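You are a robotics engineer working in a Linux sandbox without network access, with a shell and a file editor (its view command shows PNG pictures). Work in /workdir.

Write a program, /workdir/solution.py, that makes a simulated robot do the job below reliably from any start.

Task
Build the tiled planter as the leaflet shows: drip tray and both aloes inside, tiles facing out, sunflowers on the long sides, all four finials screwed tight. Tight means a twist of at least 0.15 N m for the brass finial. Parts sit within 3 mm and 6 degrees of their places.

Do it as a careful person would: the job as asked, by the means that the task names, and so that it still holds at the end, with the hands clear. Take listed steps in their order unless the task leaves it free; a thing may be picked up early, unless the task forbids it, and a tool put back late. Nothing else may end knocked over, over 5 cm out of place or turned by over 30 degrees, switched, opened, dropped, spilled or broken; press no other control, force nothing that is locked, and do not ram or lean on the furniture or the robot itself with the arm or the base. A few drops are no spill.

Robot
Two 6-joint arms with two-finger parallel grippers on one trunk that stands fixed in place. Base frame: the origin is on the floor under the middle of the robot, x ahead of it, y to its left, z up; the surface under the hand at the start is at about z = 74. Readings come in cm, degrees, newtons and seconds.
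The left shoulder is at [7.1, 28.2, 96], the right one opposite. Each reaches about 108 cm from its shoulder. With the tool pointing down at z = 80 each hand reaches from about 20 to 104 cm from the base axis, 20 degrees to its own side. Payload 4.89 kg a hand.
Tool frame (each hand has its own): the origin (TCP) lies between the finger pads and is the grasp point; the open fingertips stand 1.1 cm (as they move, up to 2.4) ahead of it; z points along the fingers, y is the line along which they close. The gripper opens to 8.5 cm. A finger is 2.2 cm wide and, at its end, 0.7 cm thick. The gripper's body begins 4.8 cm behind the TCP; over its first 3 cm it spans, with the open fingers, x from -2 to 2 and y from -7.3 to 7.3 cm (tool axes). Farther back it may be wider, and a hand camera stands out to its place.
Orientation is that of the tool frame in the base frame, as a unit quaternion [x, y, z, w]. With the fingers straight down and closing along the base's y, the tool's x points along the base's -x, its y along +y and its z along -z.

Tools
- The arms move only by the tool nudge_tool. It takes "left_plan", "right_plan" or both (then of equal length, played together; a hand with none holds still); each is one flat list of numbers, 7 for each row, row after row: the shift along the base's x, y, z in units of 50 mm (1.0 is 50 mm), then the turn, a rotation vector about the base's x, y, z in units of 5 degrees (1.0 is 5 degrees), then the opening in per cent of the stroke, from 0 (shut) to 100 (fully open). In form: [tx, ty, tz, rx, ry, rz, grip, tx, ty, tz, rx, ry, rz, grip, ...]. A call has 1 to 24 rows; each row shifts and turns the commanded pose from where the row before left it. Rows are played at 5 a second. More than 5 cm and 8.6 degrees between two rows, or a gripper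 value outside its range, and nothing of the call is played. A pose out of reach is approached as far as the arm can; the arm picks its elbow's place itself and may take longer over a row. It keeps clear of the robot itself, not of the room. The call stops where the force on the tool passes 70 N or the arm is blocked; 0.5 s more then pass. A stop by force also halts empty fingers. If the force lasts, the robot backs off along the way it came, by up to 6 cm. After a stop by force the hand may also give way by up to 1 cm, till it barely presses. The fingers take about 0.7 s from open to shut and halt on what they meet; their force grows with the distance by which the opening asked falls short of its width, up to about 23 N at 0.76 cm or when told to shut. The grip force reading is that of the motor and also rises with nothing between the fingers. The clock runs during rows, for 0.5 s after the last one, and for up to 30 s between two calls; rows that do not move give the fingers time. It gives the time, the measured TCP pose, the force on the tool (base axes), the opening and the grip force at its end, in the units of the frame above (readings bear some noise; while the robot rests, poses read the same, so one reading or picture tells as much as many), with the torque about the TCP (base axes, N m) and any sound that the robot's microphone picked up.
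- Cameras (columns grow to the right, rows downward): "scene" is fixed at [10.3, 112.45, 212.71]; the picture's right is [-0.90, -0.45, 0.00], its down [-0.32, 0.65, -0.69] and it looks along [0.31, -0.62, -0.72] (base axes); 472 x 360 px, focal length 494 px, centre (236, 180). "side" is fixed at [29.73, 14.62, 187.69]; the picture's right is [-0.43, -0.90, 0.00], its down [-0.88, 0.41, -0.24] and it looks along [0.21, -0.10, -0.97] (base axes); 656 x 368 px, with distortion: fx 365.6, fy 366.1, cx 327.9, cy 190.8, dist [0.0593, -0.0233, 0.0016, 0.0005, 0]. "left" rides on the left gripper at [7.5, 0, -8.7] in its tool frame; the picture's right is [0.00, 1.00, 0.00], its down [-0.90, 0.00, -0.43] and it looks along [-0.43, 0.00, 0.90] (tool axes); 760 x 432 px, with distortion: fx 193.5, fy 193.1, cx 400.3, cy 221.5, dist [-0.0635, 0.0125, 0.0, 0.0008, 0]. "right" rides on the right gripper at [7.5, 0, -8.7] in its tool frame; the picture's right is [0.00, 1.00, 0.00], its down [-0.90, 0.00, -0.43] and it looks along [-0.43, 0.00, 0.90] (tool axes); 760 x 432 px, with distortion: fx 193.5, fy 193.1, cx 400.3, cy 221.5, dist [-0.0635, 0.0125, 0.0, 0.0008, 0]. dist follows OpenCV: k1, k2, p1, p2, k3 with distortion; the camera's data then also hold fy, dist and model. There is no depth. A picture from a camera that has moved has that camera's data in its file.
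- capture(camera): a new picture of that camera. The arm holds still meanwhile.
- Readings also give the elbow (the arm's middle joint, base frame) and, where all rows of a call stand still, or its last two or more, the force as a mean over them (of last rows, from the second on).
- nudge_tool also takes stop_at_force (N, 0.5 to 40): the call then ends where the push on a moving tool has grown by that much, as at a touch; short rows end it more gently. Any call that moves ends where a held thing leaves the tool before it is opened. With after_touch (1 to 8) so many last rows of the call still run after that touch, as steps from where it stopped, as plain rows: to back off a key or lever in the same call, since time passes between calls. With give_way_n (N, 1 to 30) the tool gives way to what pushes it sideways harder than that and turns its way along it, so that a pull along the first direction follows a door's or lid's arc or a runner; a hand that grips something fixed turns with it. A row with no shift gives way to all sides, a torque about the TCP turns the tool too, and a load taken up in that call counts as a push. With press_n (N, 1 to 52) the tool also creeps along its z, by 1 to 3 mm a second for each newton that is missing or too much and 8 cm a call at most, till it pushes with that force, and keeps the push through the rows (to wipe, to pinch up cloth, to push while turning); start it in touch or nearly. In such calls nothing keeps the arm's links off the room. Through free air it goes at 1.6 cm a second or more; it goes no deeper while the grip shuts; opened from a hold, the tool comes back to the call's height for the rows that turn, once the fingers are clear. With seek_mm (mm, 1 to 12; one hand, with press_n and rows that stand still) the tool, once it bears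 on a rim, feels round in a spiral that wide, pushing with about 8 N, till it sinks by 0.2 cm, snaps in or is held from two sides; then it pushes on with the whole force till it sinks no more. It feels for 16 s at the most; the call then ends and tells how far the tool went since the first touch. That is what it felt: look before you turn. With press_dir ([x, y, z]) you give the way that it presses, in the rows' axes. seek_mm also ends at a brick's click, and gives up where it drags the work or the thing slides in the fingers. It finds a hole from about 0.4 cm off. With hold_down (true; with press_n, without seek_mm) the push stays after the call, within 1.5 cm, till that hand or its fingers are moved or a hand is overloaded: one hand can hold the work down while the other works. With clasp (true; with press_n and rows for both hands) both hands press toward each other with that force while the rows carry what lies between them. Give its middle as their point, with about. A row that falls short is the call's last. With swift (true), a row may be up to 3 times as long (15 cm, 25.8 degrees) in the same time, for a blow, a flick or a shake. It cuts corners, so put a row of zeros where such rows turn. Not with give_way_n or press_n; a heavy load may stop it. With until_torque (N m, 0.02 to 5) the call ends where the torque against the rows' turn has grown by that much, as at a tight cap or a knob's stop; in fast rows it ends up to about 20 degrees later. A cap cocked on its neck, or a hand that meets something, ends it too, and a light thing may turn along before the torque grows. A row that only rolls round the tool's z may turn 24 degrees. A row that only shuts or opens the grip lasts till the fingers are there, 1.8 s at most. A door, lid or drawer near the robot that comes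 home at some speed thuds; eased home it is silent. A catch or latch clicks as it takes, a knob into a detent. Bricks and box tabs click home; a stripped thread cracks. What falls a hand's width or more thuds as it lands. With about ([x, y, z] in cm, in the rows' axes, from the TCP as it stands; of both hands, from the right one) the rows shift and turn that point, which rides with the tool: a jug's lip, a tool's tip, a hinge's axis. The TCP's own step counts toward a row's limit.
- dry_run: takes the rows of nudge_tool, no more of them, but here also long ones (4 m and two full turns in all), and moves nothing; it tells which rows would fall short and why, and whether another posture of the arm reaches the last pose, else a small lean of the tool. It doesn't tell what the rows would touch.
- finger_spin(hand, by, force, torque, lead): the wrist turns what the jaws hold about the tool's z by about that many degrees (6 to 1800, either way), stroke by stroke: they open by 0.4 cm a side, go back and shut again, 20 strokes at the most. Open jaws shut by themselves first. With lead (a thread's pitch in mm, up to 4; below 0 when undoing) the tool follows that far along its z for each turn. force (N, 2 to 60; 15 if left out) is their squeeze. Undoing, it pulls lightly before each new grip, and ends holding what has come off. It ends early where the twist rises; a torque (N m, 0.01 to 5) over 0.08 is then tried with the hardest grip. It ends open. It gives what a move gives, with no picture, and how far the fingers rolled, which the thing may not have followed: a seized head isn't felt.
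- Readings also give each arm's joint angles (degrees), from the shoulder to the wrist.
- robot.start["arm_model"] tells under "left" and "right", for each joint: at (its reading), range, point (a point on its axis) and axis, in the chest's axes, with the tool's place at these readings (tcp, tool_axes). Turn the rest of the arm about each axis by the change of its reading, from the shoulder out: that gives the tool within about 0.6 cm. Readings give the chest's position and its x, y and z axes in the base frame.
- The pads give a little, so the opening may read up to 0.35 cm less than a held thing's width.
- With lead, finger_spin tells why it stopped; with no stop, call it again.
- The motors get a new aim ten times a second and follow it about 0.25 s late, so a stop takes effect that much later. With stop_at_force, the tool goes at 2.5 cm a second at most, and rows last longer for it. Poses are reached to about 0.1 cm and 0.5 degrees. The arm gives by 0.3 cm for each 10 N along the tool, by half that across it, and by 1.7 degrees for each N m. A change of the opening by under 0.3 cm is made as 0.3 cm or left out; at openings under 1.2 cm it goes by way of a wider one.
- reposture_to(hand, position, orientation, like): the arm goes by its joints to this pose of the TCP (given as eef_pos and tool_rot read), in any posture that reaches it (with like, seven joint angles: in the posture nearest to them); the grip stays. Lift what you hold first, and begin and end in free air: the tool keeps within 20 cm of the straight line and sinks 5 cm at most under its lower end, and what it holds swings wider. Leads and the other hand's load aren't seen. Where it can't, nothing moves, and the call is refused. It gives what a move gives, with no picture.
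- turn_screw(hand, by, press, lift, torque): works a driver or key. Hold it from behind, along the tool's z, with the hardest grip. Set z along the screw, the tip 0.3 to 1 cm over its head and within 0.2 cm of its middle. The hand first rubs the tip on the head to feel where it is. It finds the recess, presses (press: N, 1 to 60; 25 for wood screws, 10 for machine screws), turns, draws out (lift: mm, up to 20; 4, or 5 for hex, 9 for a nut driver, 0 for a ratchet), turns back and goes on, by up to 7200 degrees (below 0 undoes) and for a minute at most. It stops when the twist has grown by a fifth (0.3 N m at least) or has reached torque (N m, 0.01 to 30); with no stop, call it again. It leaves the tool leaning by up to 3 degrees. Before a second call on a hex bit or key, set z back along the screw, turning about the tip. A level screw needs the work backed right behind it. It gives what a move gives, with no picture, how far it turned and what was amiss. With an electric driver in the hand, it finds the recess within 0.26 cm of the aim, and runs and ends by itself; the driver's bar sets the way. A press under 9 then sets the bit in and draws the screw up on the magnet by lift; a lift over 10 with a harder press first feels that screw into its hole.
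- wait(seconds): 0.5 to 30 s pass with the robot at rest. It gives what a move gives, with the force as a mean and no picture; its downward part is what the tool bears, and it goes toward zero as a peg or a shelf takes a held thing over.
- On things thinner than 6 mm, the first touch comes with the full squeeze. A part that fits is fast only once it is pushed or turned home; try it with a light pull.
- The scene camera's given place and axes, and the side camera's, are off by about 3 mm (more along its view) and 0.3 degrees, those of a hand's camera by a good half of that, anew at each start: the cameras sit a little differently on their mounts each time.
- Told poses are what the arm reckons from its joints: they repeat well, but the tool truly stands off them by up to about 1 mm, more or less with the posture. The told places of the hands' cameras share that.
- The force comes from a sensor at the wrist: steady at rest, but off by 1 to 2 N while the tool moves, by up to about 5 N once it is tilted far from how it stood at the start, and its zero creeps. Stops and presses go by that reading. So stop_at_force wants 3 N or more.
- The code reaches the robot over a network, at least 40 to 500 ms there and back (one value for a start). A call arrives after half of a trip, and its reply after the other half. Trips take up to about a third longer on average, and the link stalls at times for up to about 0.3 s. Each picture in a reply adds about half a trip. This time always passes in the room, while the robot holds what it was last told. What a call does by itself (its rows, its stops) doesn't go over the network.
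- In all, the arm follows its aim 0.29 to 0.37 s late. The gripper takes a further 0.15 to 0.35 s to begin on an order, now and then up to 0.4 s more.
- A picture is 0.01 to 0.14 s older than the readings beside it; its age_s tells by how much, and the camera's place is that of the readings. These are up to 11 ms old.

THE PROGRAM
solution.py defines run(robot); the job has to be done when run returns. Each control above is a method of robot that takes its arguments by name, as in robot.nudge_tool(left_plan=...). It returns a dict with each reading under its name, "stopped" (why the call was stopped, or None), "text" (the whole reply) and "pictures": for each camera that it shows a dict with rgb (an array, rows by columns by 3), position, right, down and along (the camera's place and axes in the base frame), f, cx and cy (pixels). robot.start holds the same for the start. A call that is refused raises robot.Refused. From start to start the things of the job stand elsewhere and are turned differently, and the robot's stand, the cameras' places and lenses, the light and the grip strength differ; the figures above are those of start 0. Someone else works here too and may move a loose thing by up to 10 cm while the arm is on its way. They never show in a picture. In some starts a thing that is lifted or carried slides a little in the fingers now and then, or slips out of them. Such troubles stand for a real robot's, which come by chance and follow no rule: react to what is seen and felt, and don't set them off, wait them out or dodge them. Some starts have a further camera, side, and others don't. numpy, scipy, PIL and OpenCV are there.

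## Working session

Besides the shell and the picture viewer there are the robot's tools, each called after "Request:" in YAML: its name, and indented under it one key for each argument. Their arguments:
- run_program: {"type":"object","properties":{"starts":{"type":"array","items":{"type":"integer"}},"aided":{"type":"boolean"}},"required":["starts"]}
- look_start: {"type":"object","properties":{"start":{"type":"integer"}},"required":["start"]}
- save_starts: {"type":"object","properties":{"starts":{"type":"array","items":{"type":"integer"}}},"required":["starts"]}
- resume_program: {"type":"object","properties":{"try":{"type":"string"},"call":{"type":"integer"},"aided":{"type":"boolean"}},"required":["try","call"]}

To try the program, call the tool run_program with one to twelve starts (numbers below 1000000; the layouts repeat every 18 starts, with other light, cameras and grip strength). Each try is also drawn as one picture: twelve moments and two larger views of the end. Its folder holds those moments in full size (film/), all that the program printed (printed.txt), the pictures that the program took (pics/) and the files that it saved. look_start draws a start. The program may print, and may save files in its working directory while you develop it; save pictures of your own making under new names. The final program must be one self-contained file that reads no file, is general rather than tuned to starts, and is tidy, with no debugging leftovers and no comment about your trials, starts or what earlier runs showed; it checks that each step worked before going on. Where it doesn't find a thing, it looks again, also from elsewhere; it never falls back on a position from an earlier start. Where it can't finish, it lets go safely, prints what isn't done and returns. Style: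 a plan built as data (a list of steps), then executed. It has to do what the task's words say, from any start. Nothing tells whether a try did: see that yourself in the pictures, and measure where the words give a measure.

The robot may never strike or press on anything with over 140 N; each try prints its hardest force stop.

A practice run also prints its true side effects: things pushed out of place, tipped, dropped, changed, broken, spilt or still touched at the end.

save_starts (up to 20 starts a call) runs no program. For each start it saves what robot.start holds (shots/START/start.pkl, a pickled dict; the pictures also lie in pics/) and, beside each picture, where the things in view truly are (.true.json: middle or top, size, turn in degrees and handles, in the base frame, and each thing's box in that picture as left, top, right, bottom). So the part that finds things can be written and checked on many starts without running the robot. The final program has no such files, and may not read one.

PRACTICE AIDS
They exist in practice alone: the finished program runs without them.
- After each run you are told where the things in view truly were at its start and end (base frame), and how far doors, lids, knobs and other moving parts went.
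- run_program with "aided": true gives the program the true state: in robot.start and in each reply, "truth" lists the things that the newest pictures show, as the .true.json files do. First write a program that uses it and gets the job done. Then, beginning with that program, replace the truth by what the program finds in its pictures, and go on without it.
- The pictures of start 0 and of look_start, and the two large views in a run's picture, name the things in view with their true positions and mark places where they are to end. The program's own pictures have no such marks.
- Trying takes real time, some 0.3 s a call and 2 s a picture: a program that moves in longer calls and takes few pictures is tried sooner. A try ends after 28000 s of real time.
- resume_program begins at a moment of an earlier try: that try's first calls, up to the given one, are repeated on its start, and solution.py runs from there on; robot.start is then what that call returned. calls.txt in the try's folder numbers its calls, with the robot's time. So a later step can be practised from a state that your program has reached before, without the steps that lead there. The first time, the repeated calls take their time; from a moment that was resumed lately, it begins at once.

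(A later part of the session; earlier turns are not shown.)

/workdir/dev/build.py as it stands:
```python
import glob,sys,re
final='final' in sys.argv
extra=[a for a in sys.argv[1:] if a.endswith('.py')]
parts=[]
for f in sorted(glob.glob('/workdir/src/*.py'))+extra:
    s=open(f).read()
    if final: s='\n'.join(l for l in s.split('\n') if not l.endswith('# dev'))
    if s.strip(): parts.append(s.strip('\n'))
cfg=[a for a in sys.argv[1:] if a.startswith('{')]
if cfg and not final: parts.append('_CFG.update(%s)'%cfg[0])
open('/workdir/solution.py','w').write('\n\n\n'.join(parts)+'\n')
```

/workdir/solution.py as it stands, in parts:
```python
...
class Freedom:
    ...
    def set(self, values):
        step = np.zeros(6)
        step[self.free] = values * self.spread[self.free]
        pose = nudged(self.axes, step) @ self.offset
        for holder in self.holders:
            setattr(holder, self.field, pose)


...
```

```bash
cd /workdir; cat src/00_head.py src/10_geometry.py src/35_finding.py
```

```text
"""Builds the tiled planter in the order of its leaflet.

The hand cameras find the parts by their shapes and colours. PLAN lists the steps. Each step looks
at its part, picks it up with a grasp that is free of collisions at both ends, measures the base,
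lowers the part under a force stop and checks the result in a new picture.

Lengths are in cm, angles in degrees, and poses are 4 x 4 matrices.
"""

import contextlib
import functools
from collections import namedtuple

import cv2
import numpy as np
from scipy import fft, ndimage
from scipy.spatial import ConvexHull, cKDTree
from scipy.spatial.transform import Rotation

# ---------------------------------------------------------------------------------------------
# Poses
# ---------------------------------------------------------------------------------------------

X, Y, UP = np.eye(3)


def shift(x=0.0, y=0.0, z=0.0):
    pose = np.eye(4)
    pose[:3, 3] = x, y, z
    return pose


def turn(x=0.0, y=0.0, z=0.0):
    """The pose for a rotation vector."""
    pose = np.eye(4)
    pose[:3, :3] = Rotation.from_rotvec([x, y, z], degrees=True).as_matrix()
    return pose


def placed(x, y, z, yaw=0.0):
    return shift(x, y, z) @ turn(z=yaw)


def inverse(pose):
    back = np.eye(4)
    back[:3, :3] = pose[:3, :3].T
    back[:3, 3] = -pose[:3, :3].T @ pose[:3, 3]
    return back


def apply(pose, points):
    return np.asarray(points, float) @ pose[:3, :3].T + pose[:3, 3]


def apply_each(poses, points):
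    """The points at each of several poses."""
    return points @ poses[:, :3, :3].transpose(0, 2, 1) + poses[:, None, :3, 3]


def nudged(pose, step):
    """The pose after a shift and a turn (six numbers) along its own axes."""
    return pose @ shift(*step[:3]) @ turn(*step[3:])


def rotation_vector(matrix):
    return Rotation.from_matrix(matrix[:3, :3]).as_rotvec(degrees=True)


def distances(pose, other):
    """The distance and the angle between two poses."""
    change = inverse(pose) @ other
    return np.linalg.norm(change[:3, 3]), np.linalg.norm(rotation_vector(change))


def raised(pose, height):
    return shift(z=height) @ pose


def level_with(pose, other):
    return raised(pose, other[2, 3] - pose[2, 3])


def angle_between(one, other):
    return np.degrees(np.arccos(np.clip(np.sum(one * other, -1), -1, 1)))


def yaw_of(pose):
    return np.degrees(np.arctan2(pose[1, 0], pose[0, 0]))


def wrap(angle, period=360.0):
    return (angle + period / 2) % period - period / 2


def unit(vectors):
    vectors = np.asarray(vectors, float)
    return vectors / np.maximum(np.linalg.norm(vectors, axis=-1, keepdims=True), 1e-9)


def lattice(*axes):
    return np.stack(np.meshgrid(*axes, indexing="ij"), -1).reshape(-1, len(axes))


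# ---------------------------------------------------------------------------------------------
# Shapes: unions of convex solids, with the edges that a camera sees on them
# ---------------------------------------------------------------------------------------------

EDGE_STEP = 0.3


class Solid:
    """The convex hull of some corners. `drawn` tells whether its edges are looked for."""

    def __init__(self, corners, drawn=True):
        self.corners = np.asarray(corners, float)
        self.hull = ConvexHull(self.corners)
        self.planes = np.unique(np.round(self.hull.equations, 5), axis=0)
        self.middle = (self.corners.min(0) + self.corners.max(0)) / 2
        self.radius = np.linalg.norm(self.corners - self.middle, axis=1).max()
        self.drawn = drawn

    def edges(self):
        """Each edge as its two ends and the normals of its two faces."""
        normals = self.hull.equations[:, :3]
        for face, (corners, beside) in enumerate(zip(self.hull.simplices, self.hull.neighbors)):
            for k, other in enumerate(beside):
                if other > face and normals[face] @ normals[other] < 0.9999:
                    yield *self.corners[np.delete(corners, k)], normals[face], normals[other]

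    def skin(self, step):
        """Points on the surface, about a step apart or closer."""
        patches = [self.corners]
        for a, b, c in self.corners[self.hull.simplices]:
            count = int(max(map(np.linalg.norm, (b - a, c - a, c - b))) / step) + 1
            shares = lattice(*[np.linspace(0, 1, count + 1)] * 2)
            patches.append(a + shares[shares.sum(1) < 1.001] @ [b - a, c - a])
        return np.vstack(patches)

    def outline_points(self):
        return np.vstack([np.linspace(a, b, 2 + int(np.linalg.norm(b - a) / 2))
                          for a, b, _, _ in self.edges()])

    def distance(self, points):
        """Negative inside; outside it is the distance from the farthest face's plane."""
        return (points @ self.planes[:, :3].T + self.planes[:, 3]).max(-1)

    def crossed(self, points, eye, slack):
        """Whether the solid, shrunk by `slack`, lies between each point and the eye."""
        here = points @ self.planes[:, :3].T + self.planes[:, 3] + slack
        there = self.planes[:, :3] @ eye + self.planes[:, 3] + slack
        with np.errstate(divide="ignore", invalid="ignore"):
            at = here / (here - there)
        enter = np.where(here > 0, np.where(there > 0, 2.0, at), 0.0).max(1)
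        leave = np.where(there > 0, np.where(here > 0, -1.0, at), 1.0).min(1)
        return enter < leave


def box(xs, ys, zs, drawn=True):
    return Solid(lattice(xs, ys, zs), drawn)


def span(half, middle=0.0):
    return middle - half, middle + half


def band(side, near, far):
    """The range from `near` to `far` on the positive or the negative side."""
    return sorted((side * near, side * far))


def ring(radius, z, x=0.0, y=0.0, sides=24):
    angles = (np.arange(sides) + 0.5) * 2 * np.pi / sides
    return np.c_[x + radius * np.cos(angles), y + radius * np.sin(angles), np.full(sides, z)]


def turned(profile, x=0.0, y=0.0, sides=24, drawn=True):
    """A solid of revolution from pairs of radius and height."""
    return Solid(np.vstack([ring(r, z, x, y, sides) for r, z in profile]), drawn)


class Shape:
    """Solids, and marks: closed outlines on a face, each with that face's normal."""

    def __init__(self, solids, marks=()):
        self.solids = list(solids)
        rows = [row for solid in self.solids if solid.drawn for edge in solid.edges()
                for row in self._samples(*edge, sharp=edge[2] @ edge[3] < 0.8)]
        for outline, normal in marks:
            for a, b in zip(outline, np.roll(outline, 1, axis=0)):
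                rows += self._samples(a, b, normal, normal, sharp=True)
        table = np.array(rows).reshape(-1, 14)
        outward = table[:, :3] + 0.02 * unit(table[:, 6:9] + table[:, 9:12])
        touching = sum((solid.distance(outward) < 0.022).astype(int) for solid in self.solids)
        table = table[touching <= 1]
        self.points, self.tangents = table[:, :3], table[:, 3:6]
        self.faces = table[:, 6:9], table[:, 9:12]
        self.lengths, self.sharp = table[:, 12], table[:, 13] > 0
        self.corners = np.vstack([solid.corners for solid in self.solids])
        self.middle = (self.corners.min(0) + self.corners.max(0)) / 2
        self.radius = np.linalg.norm(self.corners - self.middle, axis=1).max()

    def skin(self):
        step = 0.5 if self.radius < 20 else 1.2
        points = np.vstack([solid.skin(step) for solid in self.solids])
        points = points[self.distance(points) > -0.02]
        points = points[np.argsort(-np.linalg.norm(points - self.middle, axis=1))]
        return points[np.unique(np.round(points / step), axis=0, return_index=True)[1]]

    @staticmethod
    def _samples(a, b, one, other, sharp):
        length = np.linalg.norm(b - a)
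        count = max(1, round(length / EDGE_STEP))
        return [np.r_[a + (b - a) * (k + 0.5) / count, (b - a) / length, one, other,
                      length / count / EDGE_STEP, sharp] for k in range(count)]

    def outline(self, eye):
        """Points, tangents and weights of the edges that face an eye (the shape's axes)."""
        sight = unit(eye - self.points)
        one, other = (np.einsum("ij,ij->i", face, sight) > 0 for face in self.faces)
        rim = one != other
        seen = np.where(self.sharp, one | other, rim)
        grazing = unit(np.cross(self.faces[0] + self.faces[1], sight))
        tangents = np.where(self.sharp[:, None], self.tangents, grazing)
        weights = self.lengths * np.where(rim, 1.0, 0.5)
        return self.points[seen], tangents[seen], weights[seen]

    def hides(self, points, eye, slack):
        hidden = np.zeros(len(points), bool)
        sight = unit(points - eye)
        for solid in self.solids:
            aside = np.linalg.norm(np.cross(solid.middle - eye, sight), axis=1)
            near = ~hidden & (aside < solid.radius + 0.3)
            if near.any():
                hidden[near] = solid.crossed(points[near], eye, slack)
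        return hidden

    def distance(self, points):
        return np.min([solid.distance(points) for solid in self.solids], axis=0)


class Body:
    """A shape at a pose. With a `carrier` (anything with a pose) it rides on that."""

    def __init__(self, shape, pose, carrier=None):
        self.shape, self.offset, self.carrier = shape, pose, carrier

    @property
    def pose(self):
        return self.offset if self.carrier is None else self.carrier.pose @ self.offset

    @pose.setter
    def pose(self, pose):
        self.offset = pose if self.carrier is None else inverse(self.carrier.pose) @ pose

    def ride(self, carrier):
        pose = self.pose
        self.carrier = carrier
        self.pose = pose

    @property
    def middle(self):
        return apply(self.pose, self.shape.middle)

    @property
    def corners(self):
        return apply(self.pose, self.shape.corners)

    @property
    def skin(self):
        return apply(self.pose, self.shape.skin)

    def hides(self, points, eye, slack):
        back = inverse(self.pose)
        return self.shape.hides(apply(back, points), apply(back, eye), slack)

    def distance(self, points):
        return self.shape.distance(apply(inverse(self.pose), points))


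# ---------------------------------------------------------------------------------------------
# Finding things on the table
# ---------------------------------------------------------------------------------------------

# Ranges of brightness, redness and yellowness, relative to the table's wood.
COLOURS = {
    "wood": [((-0.8, 0.4), (-0.14, 0.2), (-0.14, 0.14))],
    "walnut": [((-3, -0.4), (-0.3, 0.14), (-0.4, 0.04))],
    "cream": [((0.2, 3), (-0.33, -0.07), (-0.29, -0.05))],
    "zinc": [((-0.7, 0.7), (-0.6, -0.28), (-0.6, -0.26))],
    "paper": [((0.1, 3), (-0.5, -0.18), (-0.5, -0.22))],
    "plant": [((-1.2, 0.4), (0.26, 2), (-0.1, 0.3)), ((-1.5, 0.3), (-2, -0.46), (-0.13, 0.25))],
    "brass": [((-1.2, 1.5), (-0.3, 0.3), (0.12, 2))],
    "sunflower": [((-1.5, 0.5), (-2, -0.36), (-0.17, 2)), ((-1.5, 1), (-2, 0.2), (0.17, 2))],
    "daisy": [((-1.5, 0.5), (-1.0, -0.05), (-2, -0.36))],
}
MOTIFS = {"sunflower": 4, "daisy": 2}
CELL = 0.3
FAINT_FIT, FAIR_FIT, SURE_FIT, GOOD_FIT = 0.33, 0.4, 0.5, 0.62


def likeness(tints, colour):
    """From 0 to 1: how well tints match a colour."""
    softness = np.float32([0.2, 0.08, 0.08])
    return np.max([np.clip(0.5 + np.minimum(tints - low, high - tints) / softness, 0, 1).min(-1)
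                   for low, high in (np.float32(ranges).T for ranges in COLOURS[colour])], axis=0)


def edge_field(images):
    """Edges as complex numbers: the doubled direction, with a length that saturates at 1."""
    slopes = [cv2.Sobel(image, cv2.CV_32F, 0, 1) + 1j * cv2.Sobel(image, cv2.CV_32F, 1, 0)
              for image in images]
    return sum(slope ** 2 for slope in slopes) / (sum(abs(slope) ** 2 for slope in slopes) + 0.08)


def resting(x, y, yaw, stance):
    return placed(x, y, TABLE, yaw) @ stance.pose


def guesses(kind, stances, x, y, yaw):
    return [Thing(kind, resting(x, y, yaw + stance.period * k / stance.starts, stance))
            for stance in stances for k in range(stance.starts)]


def overlaps(thing, others):
    inner = thing.middle + 0.6 * (thing.skin[::3] - thing.middle)
    return any(np.mean(other.distance(inner) < 0) > 0.1 for other in neighbours(thing, others))


def level_axes(body):
    """Axes like the room's, through the middle of a body."""
    return shift(*body.middle)


def best_views(body, views, count):
    def worth(view):
        shown = view.shows(view.project(body.skin[::7])).mean()
        return shown ** 2 / np.linalg.norm(view.eye - body.middle)
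    return [view for view in sorted(views, key=worth, reverse=True)[:count] if worth(view) > 0]


def neighbours(body, bodies):
    return [other for other in bodies if other is not body and
            np.linalg.norm(other.middle - body.middle) < body.shape.radius + other.shape.radius + 14]


def stance_of(thing):
    """The stance that a thing is nearest to."""
    ups = (thing.pose @ np.array(thing.kind.turns))[:, 2, :3]
    return max(thing.kind.stances or BASE.stances,
               key=lambda stance: abs(ups @ stance.pose[2, :3]).max())


def resting_freedom(body, spread, sway=0.0):
    """The freedom of a thing on the table; `sway` allows for the arm's errors in height and tilt."""
    twist = min(np.degrees(spread / np.linalg.norm(np.ptp(body.corners, axis=0)[:2])) * 2.5, 20)
    if not stance_of(body).period:
        twist = 0
    return Freedom([body], "pose", [spread, spread, sway, 2 * sway, 2 * sway, twist], level_axes(body))


def search_grid(freedom):
    """Steps to try along a freedom's first two axes."""
    steps = np.linspace(-1.5, 1.5, 9)
    return np.pad(lattice(steps, steps), ((0, 0), (0, freedom.size - 2)))


def fit_resting(body, views, others, spread, reach):
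    freedom = resting_freedom(body, spread)
    return Fit([(body, view) for view in views], [freedom], neighbours(body, others), reach,
               search_grid(freedom))


def best_guess(trials, views, others, spread=0.4, reach=(6, 3, 2)):
    scores = [fit_resting(thing, views, others, spread, reach).score for thing in trials]
    return max(scores), trials[np.argmax(scores)]


def rack_under(tiles):
    """The rack lies under the row of tiles, across them."""
    middles = np.array([tile.middle for tile in tiles])
    along = np.linalg.svd(middles[:, :2] - middles[:, :2].mean(0))[2][0]
    ends = middles[[np.argmin(middles[:, :2] @ along), np.argmax(middles[:, :2] @ along)]]
    return Thing(RACK, placed(*ends.mean(0)[:2], TABLE, np.degrees(np.arctan2(*along[::-1]))))


def paint_shares(pose, views, others):
    """For the face of a tile that looks along the pose's -y: the share of each motif's colours,
    and how well the face is seen (0 to 1)."""
    face = lattice(np.linspace(-3.2, 3.2, 15), [-TILE_HALF_DEPTH], np.linspace(0.6, 7.0, 15))
    points = apply(pose, face)
    shares, total = np.zeros(len(MOTIFS)), 0.0
    for view in views:
        pixels, sight = view.project(points), view.eye - points
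        facing = unit(sight) @ -pose[:3, 1]
        shown = view.shows(pixels) & (facing > 0.25)
        for other in others:
            shown[shown] = ~other.hides(points[shown], view.eye, -0.1)
        weights = (facing * 400 / np.sum(sight ** 2, 1))[shown]
        tints = view.tints(pixels[shown])
        shares += [weights @ likeness(tints, motif) for motif in MOTIFS]
        total += weights.sum()
    return shares / (total + 3), total / (total + 3)


def read_motif(tile, views, others):
    """Names a tile's flower if it shows, and turns the tile's pose so that -y is the painted face."""
    poses = tile.pose, tile.pose @ turn(z=180)
    shares = np.array([paint_shares(pose, views, neighbours(tile, others))[0] for pose in poses])
    side, motif = np.unravel_index(shares.argmax(), shares.shape)
    note(f"   motif {shares.round(2).tolist()}", 2)  # dev
    if shares.max() > 0.15 + np.sort(shares, axis=None)[-2]:
        tile.motif, tile.pose = list(MOTIFS)[motif], poses[side]


class Board:
    """A part of the table as seen from above, pieced together from several views."""

    def __init__(self, views, xs, ys):
        self.views = views
        self.xs, self.ys = np.arange(*xs, CELL), np.arange(*ys, CELL)
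        self.size = len(self.xs), len(self.ys)

    def masks(self, known):
        return [view.screened | view.cover(known) for view in self.views]

    def layer(self, height, cue, masks):
        """The mean over the views of a cue at a height, and the views' total weight."""
        points = lattice(self.xs, self.ys, [TABLE + height]).astype(np.float32)
        total, weights = 0.0, 0.0
        for view, mask in zip(self.views, masks):
            sight = view.eye - points
            steep = sight[:, 2] / np.linalg.norm(sight, axis=1)
            near = steep > 0.38
            pixels = np.full((len(points), 2), -9.0)
            pixels[near] = view.project(points[near])
            weight = (view.shows(pixels, mask) * steep ** 2).reshape(self.size)
            tints = view.tints(pixels).reshape(*self.size, 3)
            if cue == "edges":
                weight = cv2.erode(weight, np.ones((3, 3)))
                total = total + weight * edge_field(cv2.split(tints))
            else:
                total = total + weight * likeness(tints, cue)
            weights = weights + weight
        return total / (weights + 0.1), weights

    @staticmethod
    def stencil(kind, stance, height, yaw):
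        """What the cue should look like around the thing's place, at one height."""
        count = int((kind.shape.radius + 3) / CELL)
        steps = np.arange(-count, count + 1) * CELL
        points = apply(inverse(turn(z=yaw) @ stance.pose), lattice(steps, steps, [height]))
        inside = (kind.shape.distance(points) < 0).reshape(len(steps), -1).astype(np.float32)
        if stance.cue == "edges":
            field = edge_field([cv2.GaussianBlur(inside, (0, 0), 0.7)])
            return field / abs(field).sum()
        around = cv2.dilate(inside, np.ones((9, 9))) - cv2.dilate(inside, np.ones((3, 3)))
        return inside / inside.sum() - 0.6 * around / around.sum()

    def peaks(self, kind, stance, masks, tabletop):
        """The likeliest places of a kind in a stance, as (evidence, x, y, yaw)."""
        layers = [self.layer(height, stance.cue, masks)[0] for height in stance.heights]
        margin = int((kind.shape.radius + 3) / CELL)
        padded = [fft.next_fast_len(n + margin) for n in self.size]
        spectra = [fft.fft2(layer.astype(np.complex64), padded) for layer in layers]
        pitch = min(15, 40 / kind.shape.radius + 1.5)
        yaws = np.arange(0, stance.period, pitch) if stance.period and stance.starts == 1 else [0]
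        best, best_yaw = np.full(self.size, -1.0), np.zeros(self.size)
        for yaw in yaws:
            product = sum(spectrum * fft.fft2(self.stencil(kind, stance, height, yaw), padded).conj()
                          for spectrum, height in zip(spectra, stance.heights))
            score = np.roll(fft.ifft2(product).real, margin, (0, 1))[:self.size[0], :self.size[1]]
            best_yaw[score > best] = yaw
            best = np.maximum(best, score)
        best /= len(layers)
        best[tabletop.room(lattice(self.xs, self.ys)).reshape(self.size) == 0] = 0
        apart = max(11, 2 * int(np.ptp(kind.shape.corners[:, :2], axis=0).min() / CELL * 0.8) + 1)
        i, j = np.nonzero((best == ndimage.maximum_filter(best, min(apart, 31))) & (best > 0.1))
        return sorted(zip(best[i, j], self.xs[i], self.ys[j], best_yaw[i, j]), reverse=True)

    def find(self, kind, count, known, stances, tabletop, least):
        """Up to `count` things of a kind that aren't among the known ones, the surest first."""
        masks = self.masks(known)
        candidates = []
        for stance in stances if count else ():
            for evidence, x, y, yaw in self.peaks(kind, stance, masks, tabletop)[:count + 7]:
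                trials = guesses(kind, [stance], x, y, yaw)
                score, thing = best_guess(trials, best_views(trials[0], self.views, 4), known)
                candidates.append((score + evidence / 2, score, thing))
        found = []
        for _, score, thing in sorted(candidates, key=lambda candidate: -candidate[0]):
            note(f"   {kind.name} {score:.2f} {2 * (_ - score):.2f} {thing.middle.round(1)}", 2)  # dev
            if len(found) < count and score > least and not overlaps(thing, known + found):
                found.append(thing)
        for tile in found if kind is TILE else ():
            read_motif(tile, self.views, known + found)
        return found

    def find_leaflet(self):
        """The leaflet's foot is a line with paper behind it, and wood before it and at its ends."""
        paper, wood = (np.float32(self.layer(0.0, cue, self.masks([]))[0])
                       for cue in ("paper", "wood"))
        steps = np.arange(-90, 91) * CELL
        places = []
        for yaw in np.arange(-30, 31, 3.0):
            u, v, _ = apply(turn(z=-yaw), lattice(steps, steps, [0])).T.reshape(3, len(steps), -1)
            along = abs(v) < LEAFLET_HALF_WIDTH
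            strips = [(paper - wood, along & (abs(u - 1.5) < 1.5)), (wood, along & (abs(u + 1) < 1)),
                      (wood, ~along & (abs(v) < LEAFLET_HALF_WIDTH + 3) & (abs(u - 1.5) < 1.5))]
            score = np.prod([cv2.filter2D(image, -1, np.float32(strip / strip.sum())).clip(0)
                             for image, strip in strips], axis=0)
            i, j = np.unravel_index(score.argmax(), self.size)
            places.append((score[i, j], self.xs[i], self.ys[j], yaw))
        _, x, y, yaw = max(places)
        leaflet = Thing(LEAFLET, placed(x, y, TABLE, yaw))
        note(f"leaflet {show(leaflet.pose)} {_:.2f}", 2)  # dev
        fit = fit_resting(leaflet, self.views, [], 0.8, (8, 4, 3))
        note(f"leaflet {show(leaflet.pose)} {fit.score:.2f}", 2)  # dev
        return [leaflet] if fit.score > FAIR_FIT / 2 else []


class Tabletop:
    """The table's top, the wall at its right end, and the clutter at its back."""

    CLUTTER_HEIGHT = 12.0

    def __init__(self, board):
        self.origin = np.array([board.xs[0], board.ys[0]])
        wood, weights = board.layer(0.0, "wood", board.masks([]))
        patches, _ = ndimage.label(ndimage.binary_opening((wood > 0.4) & (weights > 0.25), iterations=3))
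        sizes = np.bincount(patches.ravel())
        rows, columns = np.nonzero((patches > 0) & (sizes[patches] > 0.1 * sizes[1:].max()))
        top = cv2.fillConvexPoly(np.zeros(board.size, np.uint8),
                                 cv2.convexHull(np.int32(np.c_[columns, rows])), 1)
        self.depth = ndimage.distance_transform_edt(np.pad(top, 1))[1:-1, 1:-1] * CELL
        self.wall = board.ys[int(np.percentile(columns, 0.2))] - 1.5
        self.back_rows = board.xs > board.xs[int(np.percentile(rows, 0.5))] + 40
        self.clutter = np.zeros(board.size, np.float32)

    def find_clutter(self, board, known):
        wood, weights = board.layer(0.0, "wood", board.masks(known))
        clutter = ndimage.binary_opening((weights > 0.25) & (wood < 0.25), iterations=4)
        clutter &= self.back_rows[:, None] & (board.ys > self.wall + 3)
        self.clutter = np.float32(clutter * (TABLE + self.CLUTTER_HEIGHT))

    def room(self, points):
        """How far points are from the edge of the top."""
        cells = (np.moveaxis(points[..., :2], -1, 0).reshape(2, -1) - self.origin[:, None]) / CELL
        return ndimage.map_coordinates(self.depth, cells, order=0).reshape(points.shape[:-1])
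```

```bash
cd /workdir && cat > dev/lint.py <<'E'
import ast,collections,subprocess,shutil,sys
src=open(sys.argv[1] if len(sys.argv)>1 else '/workdir/solution.py').read(); t=ast.parse(src)
loads=collections.Counter(); defs=[]
for n in ast.walk(t):
    if isinstance(n,ast.Name) and isinstance(n.ctx,ast.Load): loads[n.id]+=1
    elif isinstance(n,ast.Attribute) and isinstance(n.ctx,ast.Load): loads[n.attr]+=1
    elif isinstance(n,ast.Attribute): defs.append((n.attr,n.lineno))
    elif isinstance(n,(ast.FunctionDef,ast.ClassDef)): defs.append((n.name,n.lineno))
    elif isinstance(n,ast.alias): defs.append((n.asname or n.name,0))
for n in t.body:
    if isinstance(n,ast.Assign): defs+=[(x.id,n.lineno) for x in ast.walk(n) if isinstance(x,ast.Name) and isinstance(x.ctx,ast.Store) and x.id.isupper()]
print('unused',sorted({d for d in defs if not loads[d[0]] and not d[0].startswith('__')}))
import builtins
glob={d[0] for d in defs}|{x.id for n in t.body if isinstance(n,ast.Assign) for x in ast.walk(n) if isinstance(x,ast.Name) and isinstance(x.ctx,ast.Store)}|set(dir(builtins))
def fns(b):
    for n in b:
        if isinstance(n,ast.FunctionDef): yield n
        elif isinstance(n,ast.ClassDef): yield from fns(n.body)
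for f in fns(t.body):
    st={x.id for x in ast.walk(f) if isinstance(x,ast.Name) and isinstance(x.ctx,ast.Store)}|{a.arg for a in ast.walk(f) if isinstance(a,ast.arg)}|{h.name for h in ast.walk(f) if isinstance(h,ast.ExceptHandler)}
    ld={x.id for x in ast.walk(f) if isinstance(x,ast.Name) and isinstance(x.ctx,ast.Load)}
    if st-ld-{'_','self',None}: print('unused local',f.name,st-ld-{'_','self',None})
    if ld-st-glob: print('undefined',f.name,ld-st-glob)
L=src.split('\n'); print(len(L),'lines; >100:',sum(len(l)>100 for l in L),'>104:')
for i,l in enumerate(L,1):
    if len(l)>104: print(i,l)
E
python3 dev/build.py final && python3 dev/lint.py
```

```text
unused [('doubt', 675), ('doubt', 715), ('run', 2192)]
unused local refit_base {'z'}
2201 lines; >100: 32 >104:
965         patches, _ = ndimage.label(ndimage.binary_opening((wood > 0.4) & (weights > 0.25), iterations=3))
1389         legs = [Leg(picks[key].cost + puts[key].cost, picks[key], place) for key in picks if key in puts]
1424             first._replace(cost=first.cost + self.join(options, station, others).cost + cost + 0.1 * rank)
1425             for rank, (first, options) in enumerate(firsts[:30]) for station, others, cost in lasts[:10]]
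1560                 poses += [(abs(aside) / 10 + distance - far + self.comfort(arm, tool[None], terrain, 1)[0]
1668                                    for x, y in lattice(offsets, offsets)], views, others, 0.3, (10, 4, 2))
1719         tops = {round(part.corners[:, 2].max() - TABLE - 0.3) for part in parts if part.kind is not ALOE}
1914         place = next((place for _, place in zip(range(200), stations) if self.put_option(arm, place)), None)
```

```bash
cd /workdir && awk 'length>100 {print FILENAME":"FNR": "$0}' src/[1-7]*.py | grep -v "# dev$" | sed 's/^src\///' 
```

```text
30_vision.py:10:     """A picture with its camera. `mount` corrects the told camera pose; `screens` block the view."""
30_vision.py:185:         slopes = np.stack([self._moved(self.values + 0.01 * row) / 0.01 for row in np.eye(count)], 1)
35_finding.py:64:             np.linalg.norm(other.middle - body.middle) < body.shape.radius + other.shape.radius + 14]
35_finding.py:75:     """The freedom of a thing on the table; `sway` allows for the arm's errors in height and tilt."""
35_finding.py:79:     return Freedom([body], "pose", [spread, spread, sway, 2 * sway, 2 * sway, twist], level_axes(body))
35_finding.py:127:     """Names a tile's flower if it shows, and turns the tile's pose so that -y is the painted face."""
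35_finding.py:190:             product = sum(spectrum * fft.fft2(self.stencil(kind, stance, height, yaw), padded).conj()
35_finding.py:228:             strips = [(paper - wood, along & (abs(u - 1.5) < 1.5)), (wood, along & (abs(u + 1) < 1)),
35_finding.py:250:         patches, _ = ndimage.label(ndimage.binary_opening((wood > 0.4) & (weights > 0.25), iterations=3))
40_arm.py:152:                 excess = max(np.linalg.norm(way) / (1.3 * ROW_SHIFT), np.linalg.norm(twist) / ROW_TURN)
40_arm.py:175:             if np.linalg.norm(error[:2, 3]) < 0.045 and np.linalg.norm(rotation_vector(error)) < 0.25:
50_planning.py:46:         rows, columns = (np.arange(min(n), max(n) + 1) for n in self.cells(apply(pose, solid.corners)))
50_planning.py:71:         rightmost = np.minimum(posture.links[..., 1].min(1) - LINK_RADIUS, housing[..., 1].min(1) - 4)
50_planning.py:129:         """The cost of an arm's posture at tool poses and up to `rise` above; inf where impossible."""
50_planning.py:188:         effort[(terrain.shortfall(spots[:, None], 3.0) > 0) | (self.tabletop.room(spots) < 4)] = np.inf
50_planning.py:212:         legs = [Leg(picks[key].cost + puts[key].cost, picks[key], place) for key in picks if key in puts]
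50_planning.py:247:             first._replace(cost=first.cost + self.join(options, station, others).cost + cost + 0.1 * rank)
50_planning.py:248:             for rank, (first, options) in enumerate(firsts[:30]) for station, others, cost in lasts[:10]]
50_planning.py:275:         poses[:, :3, :3] = Rotation.from_euler("z", steps[:, 2:] + yaw_of(base.pose), True).as_matrix()
50_planning.py:318:                                    * taut(np.maximum(posture.stretch - MAX_STRETCH, 0))[:, None])[1:-1]
55_seeing.py:57:                 tool = raised(tool, max(terrain.shortfall(apply(tool, gripper(STROKE).skin), 2.0), 0))
55_seeing.py:58:                 poses += [(abs(aside) / 10 + distance - far + self.comfort(arm, tool[None], terrain, 1)[0]
55_seeing.py:86:             self.move(arm, arm.path(arm.aim, raised(arm.aim, max(SURVEY_HEIGHT - arm.aim[2, 3], 0))))
55_seeing.py:118:             scores = [fit_resting(thing, views, self.things, 0.3, (10, 4, 2)).score for thing in near]
55_seeing.py:168:                                    for x, y in lattice(offsets, offsets)], views, others, 0.3, (10, 4, 2))
55_seeing.py:209:             for found in Board(views, *area).find(kind, 1, known, kind.stances, self.tabletop, least):
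55_seeing.py:221:         tops = {round(part.corners[:, 2].max() - TABLE - 0.3) for part in parts if part.kind is not ALOE}
60_work.py:16:             (0, 0.13, 0), (0.11, 0, 0), (0.11, 0.14, 0), (-0.11, 0.14, 0), (0, 0.28, 0), (0, 0, 1.4),
60_work.py:81:         """Holds the load right above a place; returns the tool's pose at the end of the way down."""
60_work.py:166:         place = next((place for _, place in zip(range(200), stations) if self.put_option(arm, place)), None)
60_work.py:303:                                   lead=THREAD_PITCH * sense, torque=TWIST if sense > 0 else 3 * TWIST)
60_work.py:331:             freedom = Freedom([thing], "offset", [0.12, 0.12, 0.2, 1.2, 1.2, 3.0], raised(axes, height))
```

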